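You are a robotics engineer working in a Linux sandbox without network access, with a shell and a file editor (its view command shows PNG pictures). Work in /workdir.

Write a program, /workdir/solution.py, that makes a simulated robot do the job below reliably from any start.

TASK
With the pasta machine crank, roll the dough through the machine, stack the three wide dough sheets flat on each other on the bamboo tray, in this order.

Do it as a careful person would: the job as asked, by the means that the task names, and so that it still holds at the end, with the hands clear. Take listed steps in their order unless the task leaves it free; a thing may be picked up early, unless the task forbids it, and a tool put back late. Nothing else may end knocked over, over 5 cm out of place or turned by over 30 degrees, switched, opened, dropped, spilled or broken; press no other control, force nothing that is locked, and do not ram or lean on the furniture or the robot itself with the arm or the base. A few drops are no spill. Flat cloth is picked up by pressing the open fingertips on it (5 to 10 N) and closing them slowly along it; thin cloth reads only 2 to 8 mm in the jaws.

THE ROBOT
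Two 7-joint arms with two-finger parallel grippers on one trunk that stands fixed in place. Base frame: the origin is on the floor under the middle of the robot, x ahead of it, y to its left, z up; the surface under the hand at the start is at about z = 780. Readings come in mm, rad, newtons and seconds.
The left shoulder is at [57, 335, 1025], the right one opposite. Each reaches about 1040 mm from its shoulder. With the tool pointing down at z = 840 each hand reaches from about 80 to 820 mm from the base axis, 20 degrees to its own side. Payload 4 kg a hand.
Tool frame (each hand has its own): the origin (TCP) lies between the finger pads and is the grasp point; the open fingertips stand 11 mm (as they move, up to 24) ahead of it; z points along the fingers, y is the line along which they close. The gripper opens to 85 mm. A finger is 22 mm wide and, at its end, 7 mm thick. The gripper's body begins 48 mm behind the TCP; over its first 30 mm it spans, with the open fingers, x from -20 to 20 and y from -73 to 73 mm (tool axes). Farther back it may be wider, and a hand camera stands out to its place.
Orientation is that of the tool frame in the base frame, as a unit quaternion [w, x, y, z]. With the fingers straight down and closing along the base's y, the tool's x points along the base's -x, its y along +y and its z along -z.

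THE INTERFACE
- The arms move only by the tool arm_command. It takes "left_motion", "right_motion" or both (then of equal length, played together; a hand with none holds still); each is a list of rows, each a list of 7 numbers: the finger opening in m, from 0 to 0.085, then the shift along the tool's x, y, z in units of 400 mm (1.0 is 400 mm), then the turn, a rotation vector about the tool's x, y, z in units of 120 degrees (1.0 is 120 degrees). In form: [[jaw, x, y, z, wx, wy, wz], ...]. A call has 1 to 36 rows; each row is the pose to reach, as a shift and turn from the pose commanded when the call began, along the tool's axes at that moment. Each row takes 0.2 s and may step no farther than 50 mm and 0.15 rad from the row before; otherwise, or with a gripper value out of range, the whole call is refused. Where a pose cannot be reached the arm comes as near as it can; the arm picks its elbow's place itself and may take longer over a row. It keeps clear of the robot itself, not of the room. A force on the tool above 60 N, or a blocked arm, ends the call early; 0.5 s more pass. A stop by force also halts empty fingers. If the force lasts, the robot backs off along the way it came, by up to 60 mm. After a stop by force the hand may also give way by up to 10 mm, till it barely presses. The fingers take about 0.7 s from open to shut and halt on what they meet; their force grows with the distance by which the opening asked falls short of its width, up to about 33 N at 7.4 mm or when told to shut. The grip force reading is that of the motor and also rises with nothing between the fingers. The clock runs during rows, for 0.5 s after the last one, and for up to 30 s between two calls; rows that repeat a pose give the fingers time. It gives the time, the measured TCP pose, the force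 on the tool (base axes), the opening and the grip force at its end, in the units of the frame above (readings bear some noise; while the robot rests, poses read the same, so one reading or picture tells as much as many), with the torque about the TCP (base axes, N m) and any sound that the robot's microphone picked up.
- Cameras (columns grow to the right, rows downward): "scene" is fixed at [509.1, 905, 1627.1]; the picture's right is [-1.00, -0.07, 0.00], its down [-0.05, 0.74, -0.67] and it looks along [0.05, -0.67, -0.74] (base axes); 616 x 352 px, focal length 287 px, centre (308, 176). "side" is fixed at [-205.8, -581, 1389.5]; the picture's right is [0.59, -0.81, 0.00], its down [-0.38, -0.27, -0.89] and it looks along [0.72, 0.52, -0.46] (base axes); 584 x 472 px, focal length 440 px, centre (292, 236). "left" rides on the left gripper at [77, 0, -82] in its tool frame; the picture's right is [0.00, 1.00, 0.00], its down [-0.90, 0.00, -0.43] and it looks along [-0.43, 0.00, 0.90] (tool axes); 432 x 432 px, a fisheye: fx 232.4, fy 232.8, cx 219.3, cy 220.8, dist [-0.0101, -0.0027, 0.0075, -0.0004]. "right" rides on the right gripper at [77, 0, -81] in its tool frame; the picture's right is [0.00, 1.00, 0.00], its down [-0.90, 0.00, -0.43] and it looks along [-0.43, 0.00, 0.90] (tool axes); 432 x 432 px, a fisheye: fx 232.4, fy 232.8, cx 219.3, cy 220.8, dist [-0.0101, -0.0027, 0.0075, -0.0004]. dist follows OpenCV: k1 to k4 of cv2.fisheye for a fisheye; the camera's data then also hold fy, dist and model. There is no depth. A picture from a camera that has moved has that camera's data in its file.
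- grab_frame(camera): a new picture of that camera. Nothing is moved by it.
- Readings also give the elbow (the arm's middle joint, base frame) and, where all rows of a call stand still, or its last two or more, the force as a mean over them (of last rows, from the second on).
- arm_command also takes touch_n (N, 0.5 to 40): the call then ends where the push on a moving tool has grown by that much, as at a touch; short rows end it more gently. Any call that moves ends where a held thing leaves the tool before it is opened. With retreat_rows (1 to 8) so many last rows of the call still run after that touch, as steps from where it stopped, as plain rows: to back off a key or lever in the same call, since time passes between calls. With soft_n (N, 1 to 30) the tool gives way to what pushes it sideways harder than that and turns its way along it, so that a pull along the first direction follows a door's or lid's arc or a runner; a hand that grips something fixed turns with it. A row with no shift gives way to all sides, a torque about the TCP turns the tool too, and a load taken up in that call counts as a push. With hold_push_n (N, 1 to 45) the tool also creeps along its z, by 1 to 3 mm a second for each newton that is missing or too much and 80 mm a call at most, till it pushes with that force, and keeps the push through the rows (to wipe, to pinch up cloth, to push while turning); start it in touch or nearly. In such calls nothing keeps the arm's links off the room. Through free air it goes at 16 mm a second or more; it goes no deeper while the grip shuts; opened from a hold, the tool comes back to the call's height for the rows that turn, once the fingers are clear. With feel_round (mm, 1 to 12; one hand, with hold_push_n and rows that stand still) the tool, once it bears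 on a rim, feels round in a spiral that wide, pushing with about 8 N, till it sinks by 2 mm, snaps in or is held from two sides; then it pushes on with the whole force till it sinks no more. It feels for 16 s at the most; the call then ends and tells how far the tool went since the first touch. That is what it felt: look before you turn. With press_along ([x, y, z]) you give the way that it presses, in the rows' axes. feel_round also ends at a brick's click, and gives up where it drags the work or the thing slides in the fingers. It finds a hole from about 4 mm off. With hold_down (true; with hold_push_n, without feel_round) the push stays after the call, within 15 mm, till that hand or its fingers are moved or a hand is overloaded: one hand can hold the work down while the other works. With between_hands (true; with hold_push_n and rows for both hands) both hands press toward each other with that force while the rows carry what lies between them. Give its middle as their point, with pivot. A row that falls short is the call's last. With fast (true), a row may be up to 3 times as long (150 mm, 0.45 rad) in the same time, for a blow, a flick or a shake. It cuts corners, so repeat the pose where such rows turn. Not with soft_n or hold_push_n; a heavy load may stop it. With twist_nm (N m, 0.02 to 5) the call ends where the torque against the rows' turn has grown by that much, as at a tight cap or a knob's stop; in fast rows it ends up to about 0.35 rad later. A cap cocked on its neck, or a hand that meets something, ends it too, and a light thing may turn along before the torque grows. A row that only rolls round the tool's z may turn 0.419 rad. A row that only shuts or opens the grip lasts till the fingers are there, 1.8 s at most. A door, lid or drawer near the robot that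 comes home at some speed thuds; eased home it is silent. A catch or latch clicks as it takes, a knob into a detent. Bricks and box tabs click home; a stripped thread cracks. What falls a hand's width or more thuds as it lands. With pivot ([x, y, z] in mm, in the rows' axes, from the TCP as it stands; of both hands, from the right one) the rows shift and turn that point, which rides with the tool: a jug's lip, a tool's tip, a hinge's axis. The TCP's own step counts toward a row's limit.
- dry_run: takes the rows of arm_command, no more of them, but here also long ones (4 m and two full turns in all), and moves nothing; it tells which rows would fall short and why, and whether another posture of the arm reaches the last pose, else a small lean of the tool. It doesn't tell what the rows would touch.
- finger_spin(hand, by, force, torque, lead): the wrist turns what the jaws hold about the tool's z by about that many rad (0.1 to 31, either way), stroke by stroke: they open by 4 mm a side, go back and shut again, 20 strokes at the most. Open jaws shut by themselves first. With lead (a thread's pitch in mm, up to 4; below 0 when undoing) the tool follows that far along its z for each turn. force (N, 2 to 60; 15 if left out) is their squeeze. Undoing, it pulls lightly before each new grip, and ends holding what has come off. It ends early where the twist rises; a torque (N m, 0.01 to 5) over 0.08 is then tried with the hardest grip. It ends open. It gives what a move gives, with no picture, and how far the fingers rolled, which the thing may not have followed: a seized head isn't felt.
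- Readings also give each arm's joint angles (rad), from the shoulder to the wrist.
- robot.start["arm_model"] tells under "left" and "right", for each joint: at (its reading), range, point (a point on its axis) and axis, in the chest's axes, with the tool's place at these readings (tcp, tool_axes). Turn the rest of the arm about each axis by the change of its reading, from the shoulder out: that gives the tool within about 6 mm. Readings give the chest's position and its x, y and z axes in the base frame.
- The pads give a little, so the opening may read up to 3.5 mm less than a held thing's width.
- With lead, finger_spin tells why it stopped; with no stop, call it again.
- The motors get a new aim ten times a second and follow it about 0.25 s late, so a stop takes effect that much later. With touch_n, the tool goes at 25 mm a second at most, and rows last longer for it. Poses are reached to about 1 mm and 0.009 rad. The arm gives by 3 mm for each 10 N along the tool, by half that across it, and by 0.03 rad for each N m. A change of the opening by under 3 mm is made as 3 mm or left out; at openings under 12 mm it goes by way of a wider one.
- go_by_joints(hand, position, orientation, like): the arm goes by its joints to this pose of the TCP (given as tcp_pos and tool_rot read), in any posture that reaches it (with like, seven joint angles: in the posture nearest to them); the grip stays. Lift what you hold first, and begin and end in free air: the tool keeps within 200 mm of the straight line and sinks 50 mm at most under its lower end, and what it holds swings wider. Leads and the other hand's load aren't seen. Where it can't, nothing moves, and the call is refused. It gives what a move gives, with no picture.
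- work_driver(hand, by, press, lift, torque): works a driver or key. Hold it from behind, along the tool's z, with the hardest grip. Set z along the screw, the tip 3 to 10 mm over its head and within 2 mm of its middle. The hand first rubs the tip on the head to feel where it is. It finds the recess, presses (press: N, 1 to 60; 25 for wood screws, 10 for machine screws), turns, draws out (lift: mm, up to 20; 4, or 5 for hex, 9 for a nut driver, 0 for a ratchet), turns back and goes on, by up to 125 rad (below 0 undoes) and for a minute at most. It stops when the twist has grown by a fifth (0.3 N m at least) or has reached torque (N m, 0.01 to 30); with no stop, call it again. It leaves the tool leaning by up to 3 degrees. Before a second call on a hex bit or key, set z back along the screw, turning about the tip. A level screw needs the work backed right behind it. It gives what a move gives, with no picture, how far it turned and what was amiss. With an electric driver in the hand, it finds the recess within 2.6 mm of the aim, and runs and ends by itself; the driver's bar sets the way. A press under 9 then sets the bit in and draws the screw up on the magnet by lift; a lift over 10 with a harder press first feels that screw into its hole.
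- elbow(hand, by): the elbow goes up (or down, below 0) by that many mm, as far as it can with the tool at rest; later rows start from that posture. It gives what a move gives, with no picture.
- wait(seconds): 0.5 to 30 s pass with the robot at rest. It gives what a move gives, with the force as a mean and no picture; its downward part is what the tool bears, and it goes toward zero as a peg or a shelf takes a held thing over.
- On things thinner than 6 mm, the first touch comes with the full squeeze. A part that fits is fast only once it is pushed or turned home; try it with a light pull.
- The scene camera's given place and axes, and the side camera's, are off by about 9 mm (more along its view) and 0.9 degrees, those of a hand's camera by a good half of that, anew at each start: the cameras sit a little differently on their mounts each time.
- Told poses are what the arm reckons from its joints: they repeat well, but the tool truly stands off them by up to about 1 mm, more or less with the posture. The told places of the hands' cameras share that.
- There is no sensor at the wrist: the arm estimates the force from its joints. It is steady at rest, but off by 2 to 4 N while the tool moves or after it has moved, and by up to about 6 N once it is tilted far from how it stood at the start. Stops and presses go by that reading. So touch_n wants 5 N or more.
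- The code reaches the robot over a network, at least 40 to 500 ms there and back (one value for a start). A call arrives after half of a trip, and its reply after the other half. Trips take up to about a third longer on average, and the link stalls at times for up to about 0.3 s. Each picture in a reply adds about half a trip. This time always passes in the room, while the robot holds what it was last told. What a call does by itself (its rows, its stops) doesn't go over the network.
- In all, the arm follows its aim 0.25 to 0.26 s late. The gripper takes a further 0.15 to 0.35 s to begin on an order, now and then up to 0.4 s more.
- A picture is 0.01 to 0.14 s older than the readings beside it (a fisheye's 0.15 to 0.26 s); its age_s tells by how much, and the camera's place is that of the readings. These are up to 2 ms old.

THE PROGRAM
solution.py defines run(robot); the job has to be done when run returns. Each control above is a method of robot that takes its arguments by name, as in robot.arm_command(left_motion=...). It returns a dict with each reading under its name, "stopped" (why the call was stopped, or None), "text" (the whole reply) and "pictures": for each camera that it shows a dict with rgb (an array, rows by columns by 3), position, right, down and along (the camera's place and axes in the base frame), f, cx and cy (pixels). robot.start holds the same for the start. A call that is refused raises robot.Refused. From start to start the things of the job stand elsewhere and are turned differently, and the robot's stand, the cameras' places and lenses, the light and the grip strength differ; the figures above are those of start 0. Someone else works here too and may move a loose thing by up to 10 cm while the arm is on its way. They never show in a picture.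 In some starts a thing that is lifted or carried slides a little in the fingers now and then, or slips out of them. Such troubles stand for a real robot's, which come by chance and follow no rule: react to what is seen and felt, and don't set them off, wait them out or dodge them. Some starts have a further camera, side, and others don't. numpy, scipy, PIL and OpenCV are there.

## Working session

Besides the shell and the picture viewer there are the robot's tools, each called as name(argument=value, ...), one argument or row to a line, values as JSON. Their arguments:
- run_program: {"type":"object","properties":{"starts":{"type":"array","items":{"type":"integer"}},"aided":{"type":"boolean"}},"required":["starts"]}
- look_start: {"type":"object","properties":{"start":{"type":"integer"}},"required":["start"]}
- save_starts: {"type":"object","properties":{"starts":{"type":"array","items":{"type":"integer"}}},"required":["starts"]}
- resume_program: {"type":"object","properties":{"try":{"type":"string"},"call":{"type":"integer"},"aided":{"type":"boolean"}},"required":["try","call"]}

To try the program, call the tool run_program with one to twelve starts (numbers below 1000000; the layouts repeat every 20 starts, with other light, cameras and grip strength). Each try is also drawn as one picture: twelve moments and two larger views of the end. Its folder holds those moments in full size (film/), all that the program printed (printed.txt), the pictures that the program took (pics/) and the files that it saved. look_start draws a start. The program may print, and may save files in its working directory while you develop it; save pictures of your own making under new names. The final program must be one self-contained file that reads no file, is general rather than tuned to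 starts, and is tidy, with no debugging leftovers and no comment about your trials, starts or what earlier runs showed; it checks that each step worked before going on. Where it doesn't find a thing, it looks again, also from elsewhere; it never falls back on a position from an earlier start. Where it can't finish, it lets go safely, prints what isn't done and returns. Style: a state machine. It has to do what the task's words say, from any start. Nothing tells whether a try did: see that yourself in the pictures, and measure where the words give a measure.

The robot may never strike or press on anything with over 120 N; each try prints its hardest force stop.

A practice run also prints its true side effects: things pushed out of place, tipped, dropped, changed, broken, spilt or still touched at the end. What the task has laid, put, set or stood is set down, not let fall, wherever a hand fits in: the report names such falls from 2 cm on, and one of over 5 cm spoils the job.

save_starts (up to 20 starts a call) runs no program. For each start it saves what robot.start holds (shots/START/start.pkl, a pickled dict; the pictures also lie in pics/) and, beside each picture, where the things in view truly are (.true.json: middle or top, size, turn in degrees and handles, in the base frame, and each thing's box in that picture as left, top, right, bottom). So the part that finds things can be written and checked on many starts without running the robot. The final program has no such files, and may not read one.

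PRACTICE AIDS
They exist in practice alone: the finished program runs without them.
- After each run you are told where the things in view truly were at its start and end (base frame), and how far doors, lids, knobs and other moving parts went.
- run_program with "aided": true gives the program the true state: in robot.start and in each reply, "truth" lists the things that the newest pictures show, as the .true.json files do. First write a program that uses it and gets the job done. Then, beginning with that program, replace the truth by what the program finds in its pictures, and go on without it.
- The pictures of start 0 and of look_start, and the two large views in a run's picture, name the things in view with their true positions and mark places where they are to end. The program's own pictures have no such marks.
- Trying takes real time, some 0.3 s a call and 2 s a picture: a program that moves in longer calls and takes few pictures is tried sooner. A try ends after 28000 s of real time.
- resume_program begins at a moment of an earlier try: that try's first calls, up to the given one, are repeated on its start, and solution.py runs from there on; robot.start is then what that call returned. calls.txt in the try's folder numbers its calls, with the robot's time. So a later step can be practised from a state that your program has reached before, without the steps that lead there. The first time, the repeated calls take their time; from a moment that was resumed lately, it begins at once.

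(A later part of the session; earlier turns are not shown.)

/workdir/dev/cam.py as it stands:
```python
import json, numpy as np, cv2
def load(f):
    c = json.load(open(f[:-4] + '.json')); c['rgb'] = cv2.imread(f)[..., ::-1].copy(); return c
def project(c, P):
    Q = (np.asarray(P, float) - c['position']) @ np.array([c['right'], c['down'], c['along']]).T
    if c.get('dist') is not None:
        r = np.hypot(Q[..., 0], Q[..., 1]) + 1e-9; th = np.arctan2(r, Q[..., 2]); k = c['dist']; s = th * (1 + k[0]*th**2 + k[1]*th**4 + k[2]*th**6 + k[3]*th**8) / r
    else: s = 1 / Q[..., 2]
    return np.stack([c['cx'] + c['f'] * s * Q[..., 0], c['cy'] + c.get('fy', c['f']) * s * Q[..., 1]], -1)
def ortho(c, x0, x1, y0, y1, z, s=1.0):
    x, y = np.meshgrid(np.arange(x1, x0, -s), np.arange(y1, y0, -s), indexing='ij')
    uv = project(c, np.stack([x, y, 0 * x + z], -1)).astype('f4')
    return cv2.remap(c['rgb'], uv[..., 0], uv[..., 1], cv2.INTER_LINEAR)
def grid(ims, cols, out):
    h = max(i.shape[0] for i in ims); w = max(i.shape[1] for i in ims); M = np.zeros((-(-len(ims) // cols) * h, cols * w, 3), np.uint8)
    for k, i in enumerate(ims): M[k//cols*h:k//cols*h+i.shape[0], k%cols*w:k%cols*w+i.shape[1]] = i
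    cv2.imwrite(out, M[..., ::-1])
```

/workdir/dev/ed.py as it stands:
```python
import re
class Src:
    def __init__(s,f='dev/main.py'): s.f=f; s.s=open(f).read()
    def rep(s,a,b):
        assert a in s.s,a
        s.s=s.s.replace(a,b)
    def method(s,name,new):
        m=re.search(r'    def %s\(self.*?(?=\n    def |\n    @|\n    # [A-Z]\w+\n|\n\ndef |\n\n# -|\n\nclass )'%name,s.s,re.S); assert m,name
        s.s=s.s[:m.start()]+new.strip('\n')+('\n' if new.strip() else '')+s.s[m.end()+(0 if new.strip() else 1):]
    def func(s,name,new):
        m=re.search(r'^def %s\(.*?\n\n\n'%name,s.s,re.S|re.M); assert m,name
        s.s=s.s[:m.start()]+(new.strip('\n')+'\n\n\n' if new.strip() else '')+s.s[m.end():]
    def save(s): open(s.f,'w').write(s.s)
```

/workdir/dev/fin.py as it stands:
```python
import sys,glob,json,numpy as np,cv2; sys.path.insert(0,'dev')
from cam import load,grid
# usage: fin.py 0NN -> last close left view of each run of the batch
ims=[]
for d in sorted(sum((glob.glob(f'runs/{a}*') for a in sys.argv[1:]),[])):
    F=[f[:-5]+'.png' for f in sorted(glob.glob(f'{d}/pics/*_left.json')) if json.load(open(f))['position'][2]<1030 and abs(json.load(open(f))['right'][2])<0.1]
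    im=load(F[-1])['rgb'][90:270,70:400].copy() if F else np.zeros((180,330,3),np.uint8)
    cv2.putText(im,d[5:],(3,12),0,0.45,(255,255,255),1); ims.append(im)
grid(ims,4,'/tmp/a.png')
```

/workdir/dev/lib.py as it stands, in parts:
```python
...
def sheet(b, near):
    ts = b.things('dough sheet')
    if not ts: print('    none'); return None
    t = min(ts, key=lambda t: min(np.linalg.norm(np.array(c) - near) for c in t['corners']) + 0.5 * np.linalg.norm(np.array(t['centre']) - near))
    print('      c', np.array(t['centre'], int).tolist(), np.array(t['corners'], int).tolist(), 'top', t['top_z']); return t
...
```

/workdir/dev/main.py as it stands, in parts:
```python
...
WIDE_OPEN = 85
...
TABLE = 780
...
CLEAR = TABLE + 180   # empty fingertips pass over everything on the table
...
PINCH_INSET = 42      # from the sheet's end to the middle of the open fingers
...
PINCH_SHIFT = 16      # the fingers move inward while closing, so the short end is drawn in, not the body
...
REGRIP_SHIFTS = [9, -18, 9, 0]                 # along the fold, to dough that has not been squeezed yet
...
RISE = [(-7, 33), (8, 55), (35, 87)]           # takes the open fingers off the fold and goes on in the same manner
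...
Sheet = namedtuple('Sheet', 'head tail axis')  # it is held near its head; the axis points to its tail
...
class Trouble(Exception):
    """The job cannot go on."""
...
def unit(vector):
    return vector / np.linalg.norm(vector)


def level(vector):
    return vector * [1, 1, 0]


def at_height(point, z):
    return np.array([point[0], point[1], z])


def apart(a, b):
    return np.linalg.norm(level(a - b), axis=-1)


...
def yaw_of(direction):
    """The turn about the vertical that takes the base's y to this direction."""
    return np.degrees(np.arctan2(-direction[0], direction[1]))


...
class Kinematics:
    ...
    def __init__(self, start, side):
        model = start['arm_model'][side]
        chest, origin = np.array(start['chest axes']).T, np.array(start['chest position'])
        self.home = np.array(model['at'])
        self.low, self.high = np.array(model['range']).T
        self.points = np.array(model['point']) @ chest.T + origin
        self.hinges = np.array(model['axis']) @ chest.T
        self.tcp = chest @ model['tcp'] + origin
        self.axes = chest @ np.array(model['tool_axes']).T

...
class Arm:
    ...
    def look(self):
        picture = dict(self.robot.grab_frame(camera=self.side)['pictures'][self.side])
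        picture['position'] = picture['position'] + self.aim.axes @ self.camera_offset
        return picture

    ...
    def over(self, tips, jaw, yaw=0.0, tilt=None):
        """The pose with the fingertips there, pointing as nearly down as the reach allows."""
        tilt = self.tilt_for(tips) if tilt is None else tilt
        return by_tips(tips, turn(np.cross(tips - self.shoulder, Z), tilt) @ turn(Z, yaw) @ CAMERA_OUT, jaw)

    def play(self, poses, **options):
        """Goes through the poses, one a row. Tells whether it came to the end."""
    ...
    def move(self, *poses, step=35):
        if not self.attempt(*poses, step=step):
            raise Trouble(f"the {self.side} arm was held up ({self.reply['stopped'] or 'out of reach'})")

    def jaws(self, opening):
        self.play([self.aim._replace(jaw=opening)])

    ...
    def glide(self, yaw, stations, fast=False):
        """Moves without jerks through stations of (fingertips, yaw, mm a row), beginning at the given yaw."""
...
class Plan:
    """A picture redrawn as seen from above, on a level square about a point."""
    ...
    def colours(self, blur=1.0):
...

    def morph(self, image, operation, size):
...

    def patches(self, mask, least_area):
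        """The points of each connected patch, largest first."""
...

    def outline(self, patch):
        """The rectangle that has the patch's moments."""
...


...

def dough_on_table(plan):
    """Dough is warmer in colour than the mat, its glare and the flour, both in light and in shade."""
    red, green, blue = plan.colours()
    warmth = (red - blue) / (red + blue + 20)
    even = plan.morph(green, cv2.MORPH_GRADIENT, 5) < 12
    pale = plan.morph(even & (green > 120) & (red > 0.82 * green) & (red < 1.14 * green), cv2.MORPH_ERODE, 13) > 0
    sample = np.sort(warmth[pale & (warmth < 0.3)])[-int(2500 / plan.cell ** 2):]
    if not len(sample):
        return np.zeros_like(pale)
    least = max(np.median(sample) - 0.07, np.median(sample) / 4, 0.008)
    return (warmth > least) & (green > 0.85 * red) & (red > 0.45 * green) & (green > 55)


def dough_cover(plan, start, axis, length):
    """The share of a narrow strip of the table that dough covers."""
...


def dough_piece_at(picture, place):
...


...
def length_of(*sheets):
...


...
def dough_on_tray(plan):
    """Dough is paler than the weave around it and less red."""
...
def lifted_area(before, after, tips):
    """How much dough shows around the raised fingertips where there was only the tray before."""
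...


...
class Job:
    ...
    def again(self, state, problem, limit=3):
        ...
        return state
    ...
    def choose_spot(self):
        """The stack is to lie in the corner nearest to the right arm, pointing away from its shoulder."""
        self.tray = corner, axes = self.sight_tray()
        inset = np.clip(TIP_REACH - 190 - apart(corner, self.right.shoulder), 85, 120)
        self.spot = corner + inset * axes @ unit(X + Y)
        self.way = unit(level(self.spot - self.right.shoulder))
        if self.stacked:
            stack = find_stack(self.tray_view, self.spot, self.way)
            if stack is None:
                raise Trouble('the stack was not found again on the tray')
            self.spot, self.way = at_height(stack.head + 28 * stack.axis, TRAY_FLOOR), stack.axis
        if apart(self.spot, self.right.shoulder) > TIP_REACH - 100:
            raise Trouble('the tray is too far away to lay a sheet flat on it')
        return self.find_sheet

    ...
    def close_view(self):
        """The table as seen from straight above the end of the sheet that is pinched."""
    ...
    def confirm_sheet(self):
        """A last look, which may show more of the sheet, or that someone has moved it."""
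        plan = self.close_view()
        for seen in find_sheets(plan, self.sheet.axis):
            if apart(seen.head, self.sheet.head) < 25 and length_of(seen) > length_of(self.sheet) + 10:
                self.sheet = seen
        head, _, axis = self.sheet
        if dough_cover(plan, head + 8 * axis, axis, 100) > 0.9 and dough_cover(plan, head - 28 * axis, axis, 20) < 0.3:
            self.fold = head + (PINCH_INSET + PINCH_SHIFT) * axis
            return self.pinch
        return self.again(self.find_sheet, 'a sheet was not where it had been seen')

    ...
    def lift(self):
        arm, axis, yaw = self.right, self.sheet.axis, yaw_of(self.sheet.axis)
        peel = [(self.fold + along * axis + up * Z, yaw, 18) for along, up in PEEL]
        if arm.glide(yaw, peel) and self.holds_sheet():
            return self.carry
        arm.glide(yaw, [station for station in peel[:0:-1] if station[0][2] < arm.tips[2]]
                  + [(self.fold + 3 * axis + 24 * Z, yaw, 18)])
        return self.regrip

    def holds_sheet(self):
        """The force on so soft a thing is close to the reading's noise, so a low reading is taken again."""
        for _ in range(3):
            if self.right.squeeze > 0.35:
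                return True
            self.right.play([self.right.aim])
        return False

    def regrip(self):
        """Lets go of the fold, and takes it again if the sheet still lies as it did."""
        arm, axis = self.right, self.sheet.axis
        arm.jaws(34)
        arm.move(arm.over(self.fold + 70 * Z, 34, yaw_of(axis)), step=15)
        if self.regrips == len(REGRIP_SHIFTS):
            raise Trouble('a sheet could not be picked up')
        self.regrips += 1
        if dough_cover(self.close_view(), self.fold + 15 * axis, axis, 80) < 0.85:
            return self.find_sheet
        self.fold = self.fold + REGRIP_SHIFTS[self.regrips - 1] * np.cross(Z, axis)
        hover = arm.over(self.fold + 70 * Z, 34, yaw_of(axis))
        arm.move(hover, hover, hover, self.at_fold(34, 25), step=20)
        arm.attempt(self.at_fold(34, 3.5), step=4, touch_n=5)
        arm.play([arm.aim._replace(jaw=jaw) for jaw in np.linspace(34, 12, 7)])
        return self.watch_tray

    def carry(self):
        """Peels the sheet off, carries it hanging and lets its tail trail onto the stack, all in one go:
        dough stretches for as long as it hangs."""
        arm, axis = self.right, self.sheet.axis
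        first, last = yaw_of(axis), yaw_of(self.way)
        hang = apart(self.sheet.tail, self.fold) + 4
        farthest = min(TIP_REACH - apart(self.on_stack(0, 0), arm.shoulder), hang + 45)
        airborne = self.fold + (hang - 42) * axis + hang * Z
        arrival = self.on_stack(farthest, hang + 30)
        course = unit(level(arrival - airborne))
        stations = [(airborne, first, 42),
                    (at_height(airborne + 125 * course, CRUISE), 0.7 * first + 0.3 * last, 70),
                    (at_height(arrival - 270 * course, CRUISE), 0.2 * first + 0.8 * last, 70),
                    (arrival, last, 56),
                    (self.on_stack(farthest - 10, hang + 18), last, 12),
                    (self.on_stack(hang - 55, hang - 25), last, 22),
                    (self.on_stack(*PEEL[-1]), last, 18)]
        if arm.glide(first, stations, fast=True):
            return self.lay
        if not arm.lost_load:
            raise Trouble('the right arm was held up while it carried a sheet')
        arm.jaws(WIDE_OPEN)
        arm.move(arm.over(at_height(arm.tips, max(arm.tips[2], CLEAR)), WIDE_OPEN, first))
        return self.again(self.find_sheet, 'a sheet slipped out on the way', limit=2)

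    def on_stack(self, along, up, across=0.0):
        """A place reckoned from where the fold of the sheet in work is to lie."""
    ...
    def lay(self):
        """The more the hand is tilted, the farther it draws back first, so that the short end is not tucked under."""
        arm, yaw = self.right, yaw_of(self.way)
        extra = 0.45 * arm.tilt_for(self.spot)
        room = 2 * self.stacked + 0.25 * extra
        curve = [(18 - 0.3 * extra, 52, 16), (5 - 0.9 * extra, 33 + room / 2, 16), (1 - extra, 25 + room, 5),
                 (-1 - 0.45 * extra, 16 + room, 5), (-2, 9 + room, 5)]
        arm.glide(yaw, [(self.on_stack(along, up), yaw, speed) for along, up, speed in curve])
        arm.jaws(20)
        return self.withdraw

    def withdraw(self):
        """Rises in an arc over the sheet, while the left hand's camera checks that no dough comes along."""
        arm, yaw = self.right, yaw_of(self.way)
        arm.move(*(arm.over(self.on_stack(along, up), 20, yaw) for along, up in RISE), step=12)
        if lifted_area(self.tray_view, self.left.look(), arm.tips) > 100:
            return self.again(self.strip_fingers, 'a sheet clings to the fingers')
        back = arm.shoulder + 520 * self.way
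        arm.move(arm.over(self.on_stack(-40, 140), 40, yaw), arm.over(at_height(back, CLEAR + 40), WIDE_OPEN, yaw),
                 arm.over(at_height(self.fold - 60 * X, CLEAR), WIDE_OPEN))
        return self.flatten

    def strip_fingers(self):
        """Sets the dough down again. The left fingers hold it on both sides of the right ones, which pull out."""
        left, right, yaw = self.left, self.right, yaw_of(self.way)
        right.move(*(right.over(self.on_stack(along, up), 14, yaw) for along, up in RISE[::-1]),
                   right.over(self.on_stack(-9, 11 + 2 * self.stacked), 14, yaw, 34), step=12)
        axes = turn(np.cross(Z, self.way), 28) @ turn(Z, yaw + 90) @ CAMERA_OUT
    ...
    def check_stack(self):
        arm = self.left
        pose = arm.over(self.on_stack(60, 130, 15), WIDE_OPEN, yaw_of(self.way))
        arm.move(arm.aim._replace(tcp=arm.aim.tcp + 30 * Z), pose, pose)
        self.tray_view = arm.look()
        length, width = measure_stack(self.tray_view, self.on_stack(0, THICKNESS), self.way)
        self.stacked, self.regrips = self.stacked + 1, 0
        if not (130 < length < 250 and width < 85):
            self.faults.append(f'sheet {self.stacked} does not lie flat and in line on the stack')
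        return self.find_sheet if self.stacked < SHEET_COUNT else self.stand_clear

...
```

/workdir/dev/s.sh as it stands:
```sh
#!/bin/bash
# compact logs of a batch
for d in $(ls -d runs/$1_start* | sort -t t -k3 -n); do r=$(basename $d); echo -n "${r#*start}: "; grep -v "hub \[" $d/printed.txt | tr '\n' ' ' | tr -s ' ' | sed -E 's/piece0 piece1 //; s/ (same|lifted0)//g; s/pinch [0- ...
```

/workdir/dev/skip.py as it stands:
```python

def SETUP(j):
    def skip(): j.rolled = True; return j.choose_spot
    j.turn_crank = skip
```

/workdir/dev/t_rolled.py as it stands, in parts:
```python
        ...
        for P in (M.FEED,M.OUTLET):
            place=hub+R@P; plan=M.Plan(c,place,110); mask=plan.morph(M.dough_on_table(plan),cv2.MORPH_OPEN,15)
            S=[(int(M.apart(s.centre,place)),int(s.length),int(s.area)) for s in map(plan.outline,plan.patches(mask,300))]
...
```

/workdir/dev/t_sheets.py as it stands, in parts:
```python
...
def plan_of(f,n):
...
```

View /tmp/a.png

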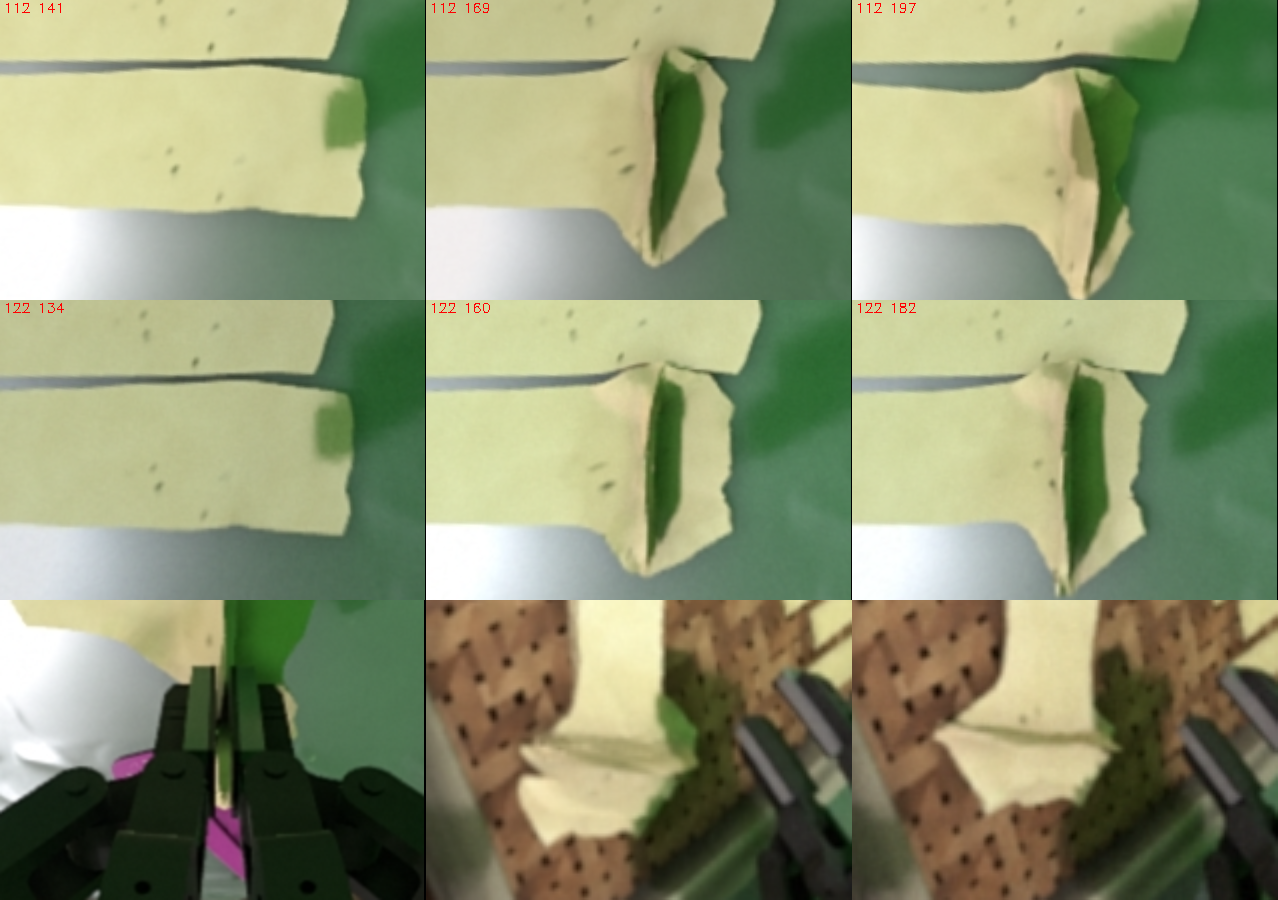

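```bash
cd /workdir && python3 dev/t_sheets.py > /tmp/old_sheets.txt; python3 - <<'EOF'
import sys; sys.path.insert(0,'dev')
from ed import Src
s=Src()
s.func('dough_on_table','''
def dough_on_table(plan):
    """Dough is warmer in colour than the mat, its glare and the flour, both in light and in shade."""
    red, green, blue = plan.colours()
    warmth = (red - blue) / (red + blue + 20)
    even = plan.morph(green, cv2.MORPH_GRADIENT, 5) < 12
    pale = plan.morph(even & (green > 120) & (red > 0.8 * green) & (red < 1.28 * green), cv2.MORPH_ERODE, 13) > 0
    sample = np.sort(warmth[pale & (warmth < 0.36)])[-int(2500 / plan.cell ** 2):]
    if not len(sample):
        return np.zeros_like(pale)
    least = max(np.median(sample) - 0.07, np.median(sample) / 4, 0.008)
    return (warmth > least) & (red < 1.3 * green) & (red > 0.45 * green) & (green > 55)
''')
s.method('holds_sheet','''
    def holds_sheet(self):
        """The force on so soft a thing is close to the reading's noise, so a low reading is taken again."""
        readings = [self.right.squeeze]
        while np.mean(readings) < 0.9 and len(readings) < 3:
            self.right.play([self.right.aim])
            readings.append(self.right.squeeze)
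        return np.mean(readings) > 0.6

    def dough_at_fingers(self):
        """Whether the left hand's camera sees dough hanging from the right hand, over the tray."""
        return lifted_area(self.tray_view, self.left.look(), self.right.tips) > 100
''')
s.rep('''        if self.regrips == len(REGRIP_SHIFTS):
            raise Trouble('a sheet could not be picked up')
        self.regrips += 1
        if dough_cover(self.close_view(), self.fold + 15 * axis, axis, 80) < 0.85:
            return self.find_sheet
        self.fold = self.fold + REGRIP_SHIFTS[self.regrips - 1] * np.cross(Z, axis)
''','''        if self.regrips == len(REGRIP_SHIFTS) or dough_cover(self.close_view(), self.fold + 15 * axis, axis, 80) < 0.85:
            return self.again(self.find_sheet, 'a sheet could not be picked up')
        self.fold = self.fold + REGRIP_SHIFTS[self.regrips] * np.cross(Z, axis)
        self.regrips += 1
''')
s.rep('''        """Lets go of the fold, and takes it again if the sheet still lies as it did."""''',
      '''        """Lets go of the fold and takes it again; starts over if that is no use or the sheet has shifted."""''')
s.rep('''            self.fold = head + (PINCH_INSET + PINCH_SHIFT) * axis
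''','''            self.fold, self.regrips = head + (PINCH_INSET + PINCH_SHIFT) * axis, 0
''')
s.rep("        self.stacked, self.regrips = self.stacked + 1, 0\n","        self.stacked += 1\n")
s.rep('''        if arm.glide(first, stations, fast=True):
            return self.lay
''','''        if arm.glide(first, stations, fast=True):
            return self.check_load
''')
s.rep('''        return self.again(self.find_sheet, 'a sheet slipped out on the way', limit=2)
''','''        return self.again(self.find_sheet, 'a sheet slipped out on the way')

    def check_load(self):
        if self.right.squeeze > 0.8 or self.dough_at_fingers():
            return self.lay
        self.leave_tray()
        return self.again(self.find_sheet, 'a sheet slipped out on the way')
''')
s.method('withdraw','''
    def withdraw(self):
        """Rises in an arc over the sheet and checks that no dough comes along."""
        arm, yaw = self.right, yaw_of(self.way)
        arm.move(*(arm.over(self.on_stack(along, up), 20, yaw) for along, up in RISE), step=12)
        if self.dough_at_fingers():
            return self.again(self.strip_fingers, 'a sheet clings to the fingers')
        self.leave_tray()
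        return self.flatten

    def leave_tray(self):
        arm, yaw = self.right, yaw_of(self.way)
        back = arm.shoulder + 520 * self.way
        arm.move(arm.over(self.on_stack(-40, 140), 40, yaw), arm.over(at_height(back, CLEAR + 40), WIDE_OPEN, yaw),
                 arm.over(at_height(self.fold - 60 * X, CLEAR), WIDE_OPEN))
''')
s.save()
EOF
python3 dev/lint.py dev/main.py; python3 dev/t_sheets.py > /tmp/new_sheets.txt; diff <(tr ' ' '\n' < /tmp/old_sheets.txt) <(tr ' ' '\n' < /tmp/new_sheets.txt) | grep '^[<>]' | tr '\n' ' ' | cut -c1-2500; echo; python3 dev/t_rolled.py 032 037 038 | tr -d ' ' | sed -E 's/\(0,(\([0-9,]+\)|None)\)/0/g' | tr -d '()[]' | tr '\n' ' '; tail -12 /tmp/new_sheets.txt
```

```text
unused def run
< 144^ > 144^891/149 < 126^ > 126^713/199 < 047:652/124,740/202,809/200 > 047:651/124,740/202,809/200 < 202:554/191 > 202: 

032_start6115,1,6,78,4070,0,93,0,1,5,82,6691 032_start6215,1,5,79,4398,0,95,0,1,4,85,7008 032_start6515,1,9,86,5077,0,94,0,1,10,88,7514 032_start6815,0,0,94,0,1,4,85,6906 032_start7015,1,10,80,4348,0,93,0,1,14,88,7420 032_start8315,1,9,81,4447,0,94,0,1,14,88,7300 032_start8915,1,3,79,4219,0,93,0,1,10,86,7238 032_start9515,1,1,81,4398,0,94,0,1,5,85,7066 037_start10015,1,3,83,4836,0,94,0,1,9,86,7157 037_start10115,1,8,84,4765,0,93,0,1,6,88,7496 037_start10215,1,5,80,4408,0,93,0,1,11,87,7247 037_start10315,1,5,81,4403,0,93,0,1,1,86,7277 037_start10415,1,4,81,4414,0,94,0,1,1,85,7202 037_start10515,1,6,75,3893,0,94,0,1,7,84,6824 037_start10615,1,7,82,4495,0,93,0,1,7,87,7320 037_start10715,1,2,80,4305,0,95,0,1,5,85,7130 037_start10815,1,10,82,4603,0,93,0,1,14,89,7433 037_start10915,1,3,78,4076,0,93,0,1,2,84,6955 037_start11015,1,3,77,4034,0,93,0,1,7,83,6765 037_start11115,1,0,81,4516,0,93,0,1,5,87,7236 038_start11215,1,2,78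,4106,0,96,0,1,6,85,6965 038_start11315,1,4,83,4723,0,94,0,1,7,86,7281,131,0,1,7,87,7294,166,0,1,8,86,7289,201,0,1,8,86,7303 038_start11415,1,6,81,4383,0,93,0,1,9,88,7348 038_start11515,1,8,81,4410,0,95,0,1,12,87,7248 038_start11615,1,4,73,3627,0,93,0,1,10,83,6562 038_start11715,1,6,86,5152,0,93,0,1,2,86,7332 038_start11815,1,5,75,3660,0,94,0,1,7,81,6475 038_start11915,1,6,85,5018,0,93,0,1,13,88,7544 038_start12015,1,4,82,4578,0,93,0,1,10,86,7279 038_start12115,1,6,85,4823,0,93,0,1,6,87,7454 038_start12215,1,8,80,4364,0,93,0,1,14,89,7375 038_start12315,1,15,81,4331,0,97,0,1,15,85,7120 038_start113 207^670/208,741/199,808/198 210:671/207,740/200,804/197 237^740/200,808/197 239:740/198,808/197 268^808/196 270:807/196 
038_start114 100^666/208,736/200,804/198 102:666/207,736/199,801/197 136^738/201,804/198 138:735/198,803/195 166^804/198 168:802/194 
038_start115 102^667/206,736/198,803/197 104:666/206,736/198,803/197 134^736/199,803/197 136:735/198,802/196 164^804/194 166:803/194 
038_start116 100^672/194,738/186,800/184 102:670/192,735/185,797/182 132^737/187,800/184 134:739/183,801/181 162^805/183 164:807/181 
038_start117 100^674/177,745/200,813/199 102: 104^ 106^675/210,746/203,814/199 108:742/167,806/203 140^746/119,810/156 142^745/204,813/200 144:741/125,813/196 177^813/199 179: 
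038_start118 102^667/197,734/190,797/188 104:665/196,731/188,794/187 134^733/191,797/188 136:735/188,798/186 165^800/187 167:802/185 
038_start119 101^675/211,747/203,814/200 103:677/213,748/205,806/204 133^746/204,815/201 135:746/205,815/201 165^813/200 167:813/200 
038_start120 100^673/212,744/202,812/199 102:675/211,745/203,802/203 132^744/203,814/201 134:744/204,813/201 162^812/200 164:811/199 
038_start121 100^666/211,737/204,806/202 102:667/214,739/206,803/205 132^737/204,806/202 134:736/206,806/204 162^805/200 164:804/202 
038_start122 100^665/206,735/198,801/195 102:666/206,735/197,800/194 132^735/197,801/195 134:735/197,802/194 160:730/152,802/195 182:741/148,799/194 215^803/195 217:803/193 
038_start123 104^660/205,729/196,795/193 106:661/205,730/197,796/193 138^729/196,795/193 140:730/195,796/193 168^796/192 171:796/193 
039_start112 183:808/191 
```

```bash
cd /workdir && grep -E "891/149|713/199" /tmp/new_sheets.txt | cut -c1-260; python3 - <<'EOF'
import sys,glob; sys.path.insert(0,'dev')
from cam import *
import main as M, main_v1 as V
import t_sheets as T
ims=[]
c=load('runs/032_start68/pics/015_right.png')
for k in ('position','right','down','along'): c[k]=np.array(c[k])
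R=np.column_stack([M.unit(np.cross(c['right'],M.Z)),M.unit(M.level(c['right'])),M.Z]); hub=M.at_height(c['position']+77*R[:,0]-R@[170,60,0],880)
plans=[M.Plan(c,hub+R@M.FEED,110)]
for l in open('/tmp/new_sheets.txt'):
    for key,n in (('891/149',144),('713/199',126)):
        if f'{n}^{key}' in l:
            d=l.split()[0]; plans.append(T.plan_of(f'runs/{d}/pics/{n}_right.png',int(d.split('start')[1]))[0])
for p in plans:
    ims.append(p.rgb.astype('u1'))
    for m in (V,M):
        im=p.rgb.astype('u1').copy(); mask=m.dough_on_table(p); im[mask>0]=im[mask>0]//2+np.array([120,0,0],'u1'); ims.append(im)
print(V.dough_piece_at(c,hub+R@M.FEED), [(int(s.length),int(s.width),s.area) for s in map(plans[0].outline,plans[0].patches(plans[0].morph(M.dough_on_table(plans[0]),cv2.MORPH_OPEN,15),1000))])
grid([cv2.resize(i,(260,260)) for i in ims],3,'/tmp/a.png')
EOF
```

```text
024_start43 024^666/211,737/202,805/198 026:667/212,738/204,801/201 058^736/203,805/199 061:737/204,805/200 080^802/204 082:802/203 114^ 117^ 119^ 121^ 123^ 126^ 130^ 132: 135^ 137^ 139^ 141^ 144^891/149 146^ 148^ 150^ 155^ 157^ 159^ 
024_start58 024^670/207,740/199,808/196 026:670/206,740/198,807/197 044^671/206,746/148,808/196 046^671/207 048:671/208 066^670/161 096^ 098^ 101^ 103^ 105^ 108^ 110^726/162 112^ 117^ 119^ 121^ 124^ 126^713/199 128^ 130^726/161 133^ 137^ 139^ 142^ 144^ 
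False []
```

View /tmp/a.png

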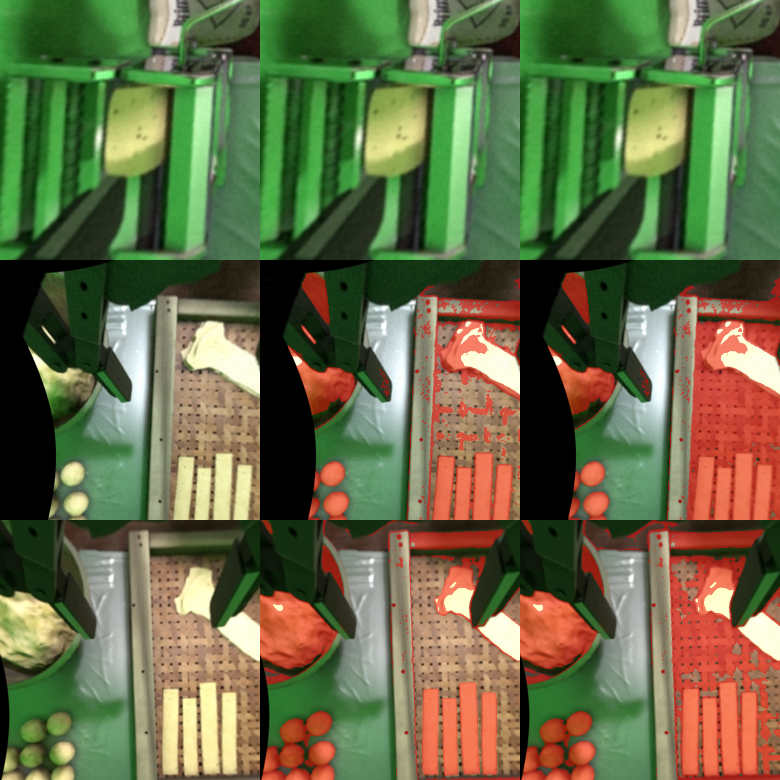

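```bash
cd /workdir && python3 - <<'EOF'
import sys; sys.path.insert(0,'dev')
from ed import Src
s=Src()
s.func('dough_piece_at','''
def dough_piece_at(picture, place):
    """Whether a small patch of one warm, pale colour lies there."""
    plan = Plan(picture, place, 110)
    red, green, blue = plan.colours(2)
    warmth = (red - blue) / (red + blue + 20)
    pale = (green > 90) & (red > 0.8 * green) & (red < 1.35 * green)
    sample = warmth[pale & (apart(plan.points, place) < 30)]
    if len(sample) < 600 or np.median(sample) < 0.03:
        return False
    patches = plan.patches(plan.morph(pale & (warmth > np.median(sample) - 0.07), cv2.MORPH_OPEN, 21), 1000)
    return any(apart(shape.centre, place) < 35 and shape.length < 105 for shape in map(plan.outline, patches))
''')
s.rep('''            axis = shape.axis * np.sign(shape.axis @ toward)
            offsets = plan.points[inside] - shape.centre
            spine = offsets[abs(offsets @ np.cross(Z, axis)) < 10] @ axis
            head, tail = (at_height(shape.centre + end * axis, TABLE) for end in (spine.min(), spine.max()))
            sheets.append(Sheet(head, tail, axis))
''','''            sheets.append(as_sheet(plan, plan.points[inside], toward))
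''')
s.rep('''def find_sheets(plan, toward):
    """The wide sheets that lie on the table, each with its tail pointing more or less that way."""
''','''def as_sheet(plan, patch, toward):
    """The two ends of an oblong patch, with its tail pointing more or less that way."""
    shape = plan.outline(patch)
    axis, offsets = shape.axis * np.sign(shape.axis @ toward), patch - shape.centre
    spine = offsets[abs(offsets @ np.cross(Z, axis)) < 10] @ axis
    head, tail = (at_height(shape.centre + end * axis, TABLE) for end in (spine.min(), spine.max()))
    return Sheet(head, tail, axis)


def find_sheets(plan, toward):
    """The wide sheets that lie on the table, told apart by the dark grooves between them."""
''')
s.func('find_stack','')
s.func('dough_on_tray','''
def piles_on_tray(plan):
    """The wide patches of dough, which is paler than the weave around it and less red."""
    red, green, _ = plan.colours(1.5)
    redness = (red - green) / (red + green + 20)
    weave = (redness > 0.09) & (red > 70)
    if not weave.any():
        return []
    dough = (redness < np.median(redness[weave]) - 0.06) & (green > 1.15 * np.median(green[weave]))
    return plan.patches(plan.morph(plan.morph(dough, cv2.MORPH_CLOSE, 5), cv2.MORPH_OPEN, 33), 3000)


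def find_stack(picture, head, axis):
    """The pile that begins at about that place."""
    plan = Plan(picture, head + 75 * axis, 200)
    stacks = [as_sheet(plan, pile, axis) for pile in piles_on_tray(plan)]
    return next((stack for stack in stacks if apart(stack.head, head) < 80 and length_of(stack) > 130), None)
''')
s.rep('''    plan = Plan(picture, middle, 160)
    mask = plan.morph(plan.morph(dough_on_tray(plan), cv2.MORPH_CLOSE, 5), cv2.MORPH_OPEN, 33)
    for patch in plan.patches(mask, 3000):
        if apart(patch, middle).min() < 5:
            along, across = (patch - middle) @ axis, (patch - middle) @ np.cross(Z, axis)
''','''    for pile in piles_on_tray(Plan(picture, middle, 160)):
        if apart(pile, middle).min() < 5:
            along, across = (pile - middle) @ axis, (pile - middle) @ np.cross(Z, axis)
''')
s.save()
EOF
python3 dev/lint.py dev/main.py
cat > dev/t_piece.py <<'EOF'
import sys,glob,json,numpy as np,cv2,collections; sys.path.insert(0,'dev')
from cam import load,grid
import main as M
bad=collections.Counter(); tot=0
for f in sorted(sum((glob.glob(f'runs/{a}*/pics/*_right.png') for a in sys.argv[1:]),[])):
    c=json.load(open(f[:-4]+'.json')); n=int(f.split('/')[-1][:3])
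    if not (c['right'][1]>0.98 and abs(c['position'][2]-1111)<12 and n>12): continue
    c=load(f)
    for k in ('position','right','down','along'): c[k]=np.array(c[k])
    R=np.column_stack([M.unit(np.cross(c['right'],M.Z)),M.unit(M.level(c['right'])),M.Z]); hub=M.at_height(c['position']+77*R[:,0]-R@[170,60,0],880)
    for name,g in dict(same=(1,1,1),dark=(.85,.85,.85),bright=(1.1,1.1,1.1),warm=(1.06,1,.94),cold=(.95,1,1.05)).items():
        p=dict(c,rgb=np.clip(c['rgb']*np.array(g),0,255)); tot+=1
        got=[M.dough_piece_at(p,hub+R@P) for P in (M.FEED,M.OUTLET,M.FEED+[0,150,0])]
        if got[:2]!=[n<50,n>50] or (n<50 and got[2]): bad[f[5:17],n,name,str(np.array(got,int))]+=1
print(tot,list(bad))
EOF
python3 dev/t_piece.py 031 032 037 038
cat > dev/t_stack.py <<'EOF'
import sys,glob,json,numpy as np,cv2,collections; sys.path.insert(0,'dev')
from cam import load,grid
from main import *
def L(f):
    c=load(f)
    for k in ('position','right','down','along'): c[k]=np.array(c[k])
    return c
for d in sorted(sum((glob.glob(f'runs/{a}*') for a in sys.argv[1:]),[])):
    F=sorted(glob.glob(d+'/pics/*_left.png')); out=[]; spot=None
    for f in F:
        c=L(f)
        if c['position'][2]<1030 and abs(c['right'][2])<0.1:
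            if spot is None:
                way=-unit(level(c['right'])); spot=at_height(c['position']-77*np.cross(way,Z)-60*way-15*np.cross(Z,way),790)
            s=find_stack(c,spot,way)
            out.append('None' if s is None else '%d,%d,%d'%((s.head-spot)@way,(s.head-spot)@np.cross(Z,way),yaw_of(s.axis)-yaw_of(way)))
    print(d[-3:],*out[::2],end=' | ')
EOF
python3 dev/t_stack.py 037 038
```

```text
unused def run
345 [('031_start80/', 53, 'same', '[1 0 0]'), ('031_start80/', 53, 'dark', '[1 0 0]'), ('031_start80/', 53, 'bright', '[1 0 0]'), ('031_start80/', 53, 'warm', '[1 0 0]'), ('031_start80/', 53, 'cold', '[1 0 0]'), ('038_start117', 15, 'cold', '[0 0 0]')]
100 -36,10,0 -43,12,0 -45,13,1 | 101 -27,-1,1 -31,0,1 -33,1,2 | 102 -28,5,0 -31,5,0 -34,7,0 | 103 -22,2,1 -26,4,0 -28,4,1 | 104 -29,2,2 -30,-4,4 -33,4,1 | 105 -35,-2,2 -37,0,0 -37,-2,0 | 106 -16,-6,1 -24,-3,1 -27,-3,2 | 107 -29,6,2 -33,6,2 -35,7,3 | 108 -25,-1,2 -33,0,1 -34,1,3 | 109 -27,-1,3 -31,-1,2 -32,0,1 | 110 -30,-4,1 -38,-3,1 -39,-4,2 | 111 -35,5,2 -43,6,1 -46,5,2 | 112 -27,3,2 -27,2,2 -28,0,3 | 113 -28,0,1 -35,0,1 -37,0,2 | 114 -20,0,2 -31,1,1 -34,1,2 | 115 -27,7,0 -32,11,0 -36,12,0 | 116 -39,0,1 -45,0,0 -48,0,1 | 117 -21,5,0 -25,9,0 -28,10,0 | 118 -21,1,0 -25,1,0 -30,1,0 | 119 -31,-4,2 -37,-4,1 -40,-3,1 | 120 -22,-4,2 -27,-2,0 -27,-2,1 | 121 -21,1,1 -24,3,0 -28,4,1 | 122 -29,0,0 -30,11,-2 -33,9,-1 | 123 -38,1,3 -44,3,1 -46,1,3 | 
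```

```bash
cd /workdir && sed -i 's/    if len(sample) < 600 or np.median(sample) < 0.03:/    if len(sample) < 600:/; s/stack.head + 28 \* stack.axis/stack.head + 31 * stack.axis/' dev/main.py && python3 dev/t_piece.py 032 037 038
cat > dev/inject.py <<'EOF'

# ---- dev: exercise the recovery branches
_setup = SETUP
def SETUP(j):
    _setup(j)
    once = set()
    def first(k):
        if k in once: return False
        once.add(k); print('INJECT', k, end=' '); return True
    real = globals()['unchanged']
    globals()['unchanged'] = lambda *a: False if (j.stacked == 1 and first('moved')) else real(*a)
    confirm = j.confirm_sheet
    def c():
        if j.stacked == 0 and first('shifted'): j.sheet = Sheet(j.sheet.head + 45 * Y, j.sheet.tail + 45 * Y, j.sheet.axis)
        return confirm()
    j.confirm_sheet = c
    carry = j.carry
    def k():
        if j.stacked == 2 and first('empty'):
            j.right.jaws(14); j.right.play([j.right.aim] * 5); j.right.jaws(4)
        return carry()
    j.carry = k
EOF
cat dev/main.py dev/wrap.py dev/skip.py dev/inject.py > solution.py
```

```text
335 []
```

run_program(
  starts=[124,125,129],
  aided=true,
)

```text
start 124: the program ran to its end; ended at 299 s after 154 calls; force stops 0; side effects: none; picture: runs/040_start124/film.png
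truly, at the start (base frame, mm): pasta machine crank middle [503.0, -495.0, 871.0], turned to -0.0 degrees (shut 0.0, open 360.0); flattened dough piece middle [532.0, -547.0, 901.0]; dough sheet middle [804.0, -276.0, 782.0]; dough sheet middle [740.0, -286.0, 782.0]; dough sheet middle [676.0, -285.0, 782.0]; bamboo tray middle [722.0, 445.0, 796.0], turned -85.0 degrees; purple spatula middle [522.0, -296.0, 784.0], turned -151.0 degrees; dough lump middle [616.0, 74.0, 827.0]; floury dough bowl middle [608.0, 58.0, 827.0], turned -90.0 degrees; plain roller middle [566.0, -548.0, 880.0], turned to -0.0 degrees (shut 0.0, open 360.0)
truly, at the end (base frame, mm): pasta machine crank middle [503.0, -495.0, 871.0], turned to -0.0 degrees (shut 0.0, open 360.0); flattened dough piece middle [532.0, -547.0, 901.0]; dough sheet middle [612.0, 388.0, 798.0]; dough sheet middle [605.0, 403.0, 795.0]; dough sheet middle [620.0, 397.0, 792.0]; bamboo tray middle [721.0, 445.0, 796.0], turned -85.0 degrees; thickness dial middle [668.0, -536.0, 880.0], turned to 45.0 degrees (shut 0.0, open 270.0); dough ball middle [864.0, -93.0, 795.0]; purple spatula middle [522.0, -296.0, 784.0], turned -151.0 degrees; pepper packet middle [813.0, -526.0, 820.0]; dough ball middle [910.0, -85.0, 795.0]; baking powder lid middle [750.0, -585.0, 884.0], turned 100.0 degrees; dough ball middle [862.0, -39.0, 795.0]; margarine lid middle [865.0, -563.0, 866.0], turned -65.0 degrees; baking powder tub middle [750.0, -585.0, 835.0], turned 100.0 degrees; plain roller middle [566.0, -548.0, 880.0], turned to -0.0 degrees (shut 0.0, open 360.0)
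truly, parts that move: pasta machine crank turns from 0 (shut) to 360 (open) degrees: -0 at the start, -0 to -0 on the way, -0 at the end; plain roller turns from 0 (shut) to 360 (open) degrees: -0 at the start, -0 to -0 on the way, -0 at the end; right wide noodle roller turns from 0 (shut) to 360 (open) degrees: 0 at the start, 0 to 0 on the way, 0 at the end; left fine noodle roller turns from 0 (shut) to 360 (open) degrees: 0 at the start, 0 to 0 on the way, 0 at the end; right fine noodle roller turns from 0 (shut) to 360 (open) degrees: 0 at the start, 0 to 0 on the way, 0 at the end; thickness dial turns from 0 (shut) to 270 (open) degrees: 45 at the start, 45 to 45 on the way, 45 at the end; left wide noodle roller turns from 0 (shut) to 360 (open) degrees: 0 at the start, 0 to 0 on the way, 0 at the end

start 125: the program ran to its end; ended at 252 s after 136 calls; force stops 0; side effects: none; picture: runs/040_start125/film.png
truly, at the start (base frame, mm): pasta machine crank middle [503.0, -595.0, 871.0], turned to -0.0 degrees (shut 0.0, open 360.0); flattened dough piece middle [532.0, -647.0, 901.0]; dough sheet middle [804.0, -376.0, 782.0]; dough sheet middle [740.0, -386.0, 782.0]; dough sheet middle [676.0, -385.0, 782.0]; bamboo tray middle [678.0, 338.0, 796.0], turned -87.0 degrees; purple spatula middle [522.0, -396.0, 784.0], turned -151.0 degrees; plain roller middle [566.0, -648.0, 880.0], turned to -0.0 degrees (shut 0.0, open 360.0); dough lump middle [616.0, -26.0, 827.0]; floury dough bowl middle [608.0, -42.0, 827.0], turned -90.0 degrees; thickness dial middle [668.0, -636.0, 880.0], turned to 45.0 degrees (shut 0.0, open 270.0); left wide noodle roller middle [563.0, -700.0, 887.0], turned to 0.0 degrees (shut 0.0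, open 360.0); right wide noodle roller middle [562.0, -717.0, 887.0], turned to 0.0 degrees (shut 0.0, open 360.0); left fine noodle roller middle [561.0, -735.0, 887.0], turned to 0.0 degrees (shut 0.0, open 360.0)
truly, at the end (base frame, mm): pasta machine crank middle [503.0, -595.0, 871.0], turned to -0.0 degrees (shut 0.0, open 360.0); flattened dough piece middle [532.0, -647.0, 901.0]; dough sheet middle [572.0, 280.0, 799.0]; dough sheet middle [583.0, 282.0, 796.0]; dough sheet middle [580.0, 281.0, 792.0]; bamboo tray middle [678.0, 338.0, 796.0], turned -87.0 degrees; thickness dial middle [668.0, -636.0, 880.0], turned to 45.0 degrees (shut 0.0, open 270.0); dough ball middle [864.0, -193.0, 795.0]; purple spatula middle [522.0, -396.0, 784.0], turned -151.0 degrees; pepper packet middle [813.0, -626.0, 820.0]; dough ball middle [910.0, -185.0, 795.0]; baking powder lid middle [750.0, -685.0, 884.0], turned 100.0 degrees; dough ball middle [862.0, -139.0, 795.0]; margarine lid middle [865.0, -663.0, 866.0], turned -65.0 degrees; baking powder tub middle [750.0, -685.0, 835.0], turned 100.0 degrees; plain roller middle [566.0, -648.0, 880.0], turned to -0.0 degrees (shut 0.0, open 360.0)
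truly, parts that move: pasta machine crank turns from 0 (shut) to 360 (open) degrees: -0 at the start, -0 to -0 on the way, -0 at the end; plain roller turns from 0 (shut) to 360 (open) degrees: -0 at the start, -0 to -0 on the way, -0 at the end; thickness dial turns from 0 (shut) to 270 (open) degrees: 45 at the start, 45 to 45 on the way, 45 at the end; left wide noodle roller turns from 0 (shut) to 360 (open) degrees: 0 at the start, 0 to 0 on the way, 0 at the end; right wide noodle roller turns from 0 (shut) to 360 (open) degrees: 0 at the start, 0 to 0 on the way, 0 at the end; left fine noodle roller turns from 0 (shut) to 360 (open) degrees: 0 at the start, 0 to 0 on the way, 0 at the end; right fine noodle roller turns from 0 (shut) to 360 (open) degrees: 0 at the start, 0 to 0 on the way, 0 at the end

start 129: the program ran to its end; ended at 233 s after 111 calls; force stops 0; side effects: none; picture: runs/040_start129/film.png
truly, at the start (base frame, mm): pasta machine crank middle [503.0, -395.0, 871.0], turned to -0.0 degrees (shut 0.0, open 360.0); flattened dough piece middle [532.0, -447.0, 901.0]; dough sheet middle [804.0, -176.0, 782.0]; dough sheet middle [740.0, -186.0, 782.0]; dough sheet middle [676.0, -185.0, 782.0]; bamboo tray middle [672.0, 536.0, 796.0], turned -86.0 degrees; purple spatula middle [522.0, -196.0, 784.0], turned -151.0 degrees; dough lump middle [616.0, 174.0, 827.0]; floury dough bowl middle [608.0, 158.0, 827.0], turned -90.0 degrees; plain roller middle [566.0, -448.0, 880.0], turned to -0.0 degrees (shut 0.0, open 360.0); thickness dial middle [668.0, -436.0, 880.0], turned to 45.0 degrees (shut 0.0, open 270.0); left wide noodle roller middle [563.0, -500.0, 887.0], turned to 0.0 degrees (shut 0.0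, open 360.0); right wide noodle roller middle [562.0, -517.0, 887.0], turned to 0.0 degrees (shut 0.0, open 360.0)
truly, at the end (base frame, mm): pasta machine crank middle [503.0, -395.0, 871.0], turned to -0.0 degrees (shut 0.0, open 360.0); flattened dough piece middle [532.0, -447.0, 901.0]; dough sheet middle [805.0, -170.0, 783.0]; dough sheet middle [543.0, 465.0, 795.0]; dough sheet middle [544.0, 456.0, 792.0]; bamboo tray middle [672.0, 536.0, 796.0], turned -86.0 degrees; thickness dial middle [668.0, -436.0, 880.0], turned to 45.0 degrees (shut 0.0, open 270.0); pepper packet middle [813.0, -426.0, 820.0]; dried celery packet middle [771.0, -432.0, 807.0]; purple spatula middle [522.0, -196.0, 784.0], turned -151.0 degrees; baking powder lid middle [750.0, -485.0, 884.0], turned 100.0 degrees; margarine lid middle [865.0, -463.0, 866.0], turned -65.0 degrees; dough ball middle [864.0, 7.0, 795.0]; baking powder tub middle [750.0, -485.0, 835.0], turned 100.0 degrees; plain roller middle [566.0, -448.0, 880.0], turned to -0.0 degrees (shut 0.0, open 360.0); margarine tub middle [865.0, -463.0, 826.0], turned -65.0 degrees
truly, parts that move: pasta machine crank turns from 0 (shut) to 360 (open) degrees: -0 at the start, -0 to -0 on the way, -0 at the end; plain roller turns from 0 (shut) to 360 (open) degrees: -0 at the start, -0 to -0 on the way, -0 at the end; thickness dial turns from 0 (shut) to 270 (open) degrees: 45 at the start, 45 to 45 on the way, 45 at the end; left wide noodle roller turns from 0 (shut) to 360 (open) degrees: 0 at the start, 0 to 0 on the way, 0 at the end; right wide noodle roller turns from 0 (shut) to 360 (open) degrees: 0 at the start, 0 to 0 on the way, 0 at the end; left fine noodle roller turns from 0 (shut) to 360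 (open) degrees: 0 at the start, 0 to 0 on the way, 0 at the end; right fine noodle roller turns from 0 (shut) to 360 (open) degrees: 0 at the start, 0 to 0 on the way, 0 at the end
```

```bash
cd /workdir; bash dev/s.sh 040 1500; python3 dev/fin.py 040; cp /tmp/a.png /tmp/b.png; python3 - <<'EOF'
import sys,glob; sys.path.insert(0,'dev')
from cam import *
F=sorted(glob.glob('runs/040_start129/pics/*_right.png'))
print([f[-13:-10] for f in F])
ims=[]
for f in F[-12:][:8]:
    im=cv2.resize(load(f)['rgb'][:300],None,fx=.76,fy=.76,interpolation=cv2.INTER_AREA); cv2.putText(im,f[-13:-10],(3,12),0,.45,(255,255,255),1); ims.append(im)
grid(ims,4,'/tmp/a.png')
a=cv2.imread('/tmp/a.png'); b=cv2.imread('/tmp/b.png'); w=min(a.shape[1],b.shape[1]); cv2.imwrite('/tmp/a.png',np.vstack([b[:,:w],a[:,:w]]))
EOF
```

```text
124: tray err [-13.4 12.4] tilt 23 INJECT shifted | [5.8]5.1/2.0 c 4.3/0.9 #41 wit top22 [-25 -25 169 176] [203 57] che top11 [-27 -25 169 176] | INJECT moved tray err [-12.4 10.9] tilt 23 [5.8]5.7/1.9 [5.0]4.3/3.8 c 4.1/2.1 #73 wit top24 [-18 6 149 159] [204 71] che top14 [-18 7 149 159] | [5.8]4.9/1.6 lift 4.3/0.7 [5.8]5.7/1.2 [5.0]3.5/2.5 lift 3.5/1.6 INJECT empty [4.0]4.9/0.0 carry 4.9/0.1 | [5.8]4.9/5.6 c 4.1/2.8 #145 wit top32 [ -4 39 102 136] [202 80] che top21 [ -8 45 103 138] t296.8 wall1117 OK
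125: tray err [-1.8 3.3] tilt 7 INJECT shifted | [5.8]4.4/3.4 c 3.7/1.8 #39 wit top20 [-33 -32 137 148] [185 61] che top9 [-36 -33 137 148] | INJECT moved tray err [-1.5 2.6] tilt 5 [5.8]5.3/2.0 [5.0]4.8/2.1 c 3.9/0.8 lifted589 #72 wit top24 [-11 -3 146 155] [190 57] che top17 [ -9 -6 155 157] | [5.8]4.4/2.3 lift 3.9/2.0 INJECT empty [4.0]4.4/0.0 carry 4.4/0.1 | [5.8]5.5/2.1 [5.0]4.4/4.0 c 3.9/2.4 #127 wit top27 [ -5 20 111 134] [189 67] che top22 [ -3 18 111 134] t249.7 wall848 OK
129: tray err [-4.9 4.9] tilt 28 INJECT shifted | [5.8]6.1/1.6 [5.0]3.2/3.8 c 2.9/2.4 #41 lifted84 wit top19 [-31 -31 136 152] [186 62] che top11 [-33 -18 136 152] | INJECT moved tray err [-4.4 2.9] tilt 28 [5.8]4.3/2.1 c 4.1/1.3 #71 wit top21 [ -7 -4 152 154] [195 65] che top13 [ -7 -3 141 152] | [5.8]4.1/3.2 lift 3.5/1.8 INJECT empty [4.0]3.2/0.0 carry 3.2/0.1 lifted257 #102 lifted35 wit top13 [ -7 -4 141 152] [194 64] che top13 [ -7 -4 141 152] t229.9 wall653 OK
['000', '001', '005', '007', '010', '012', '015', '023', '025', '028', '030', '066', '068', '103', '105']
```

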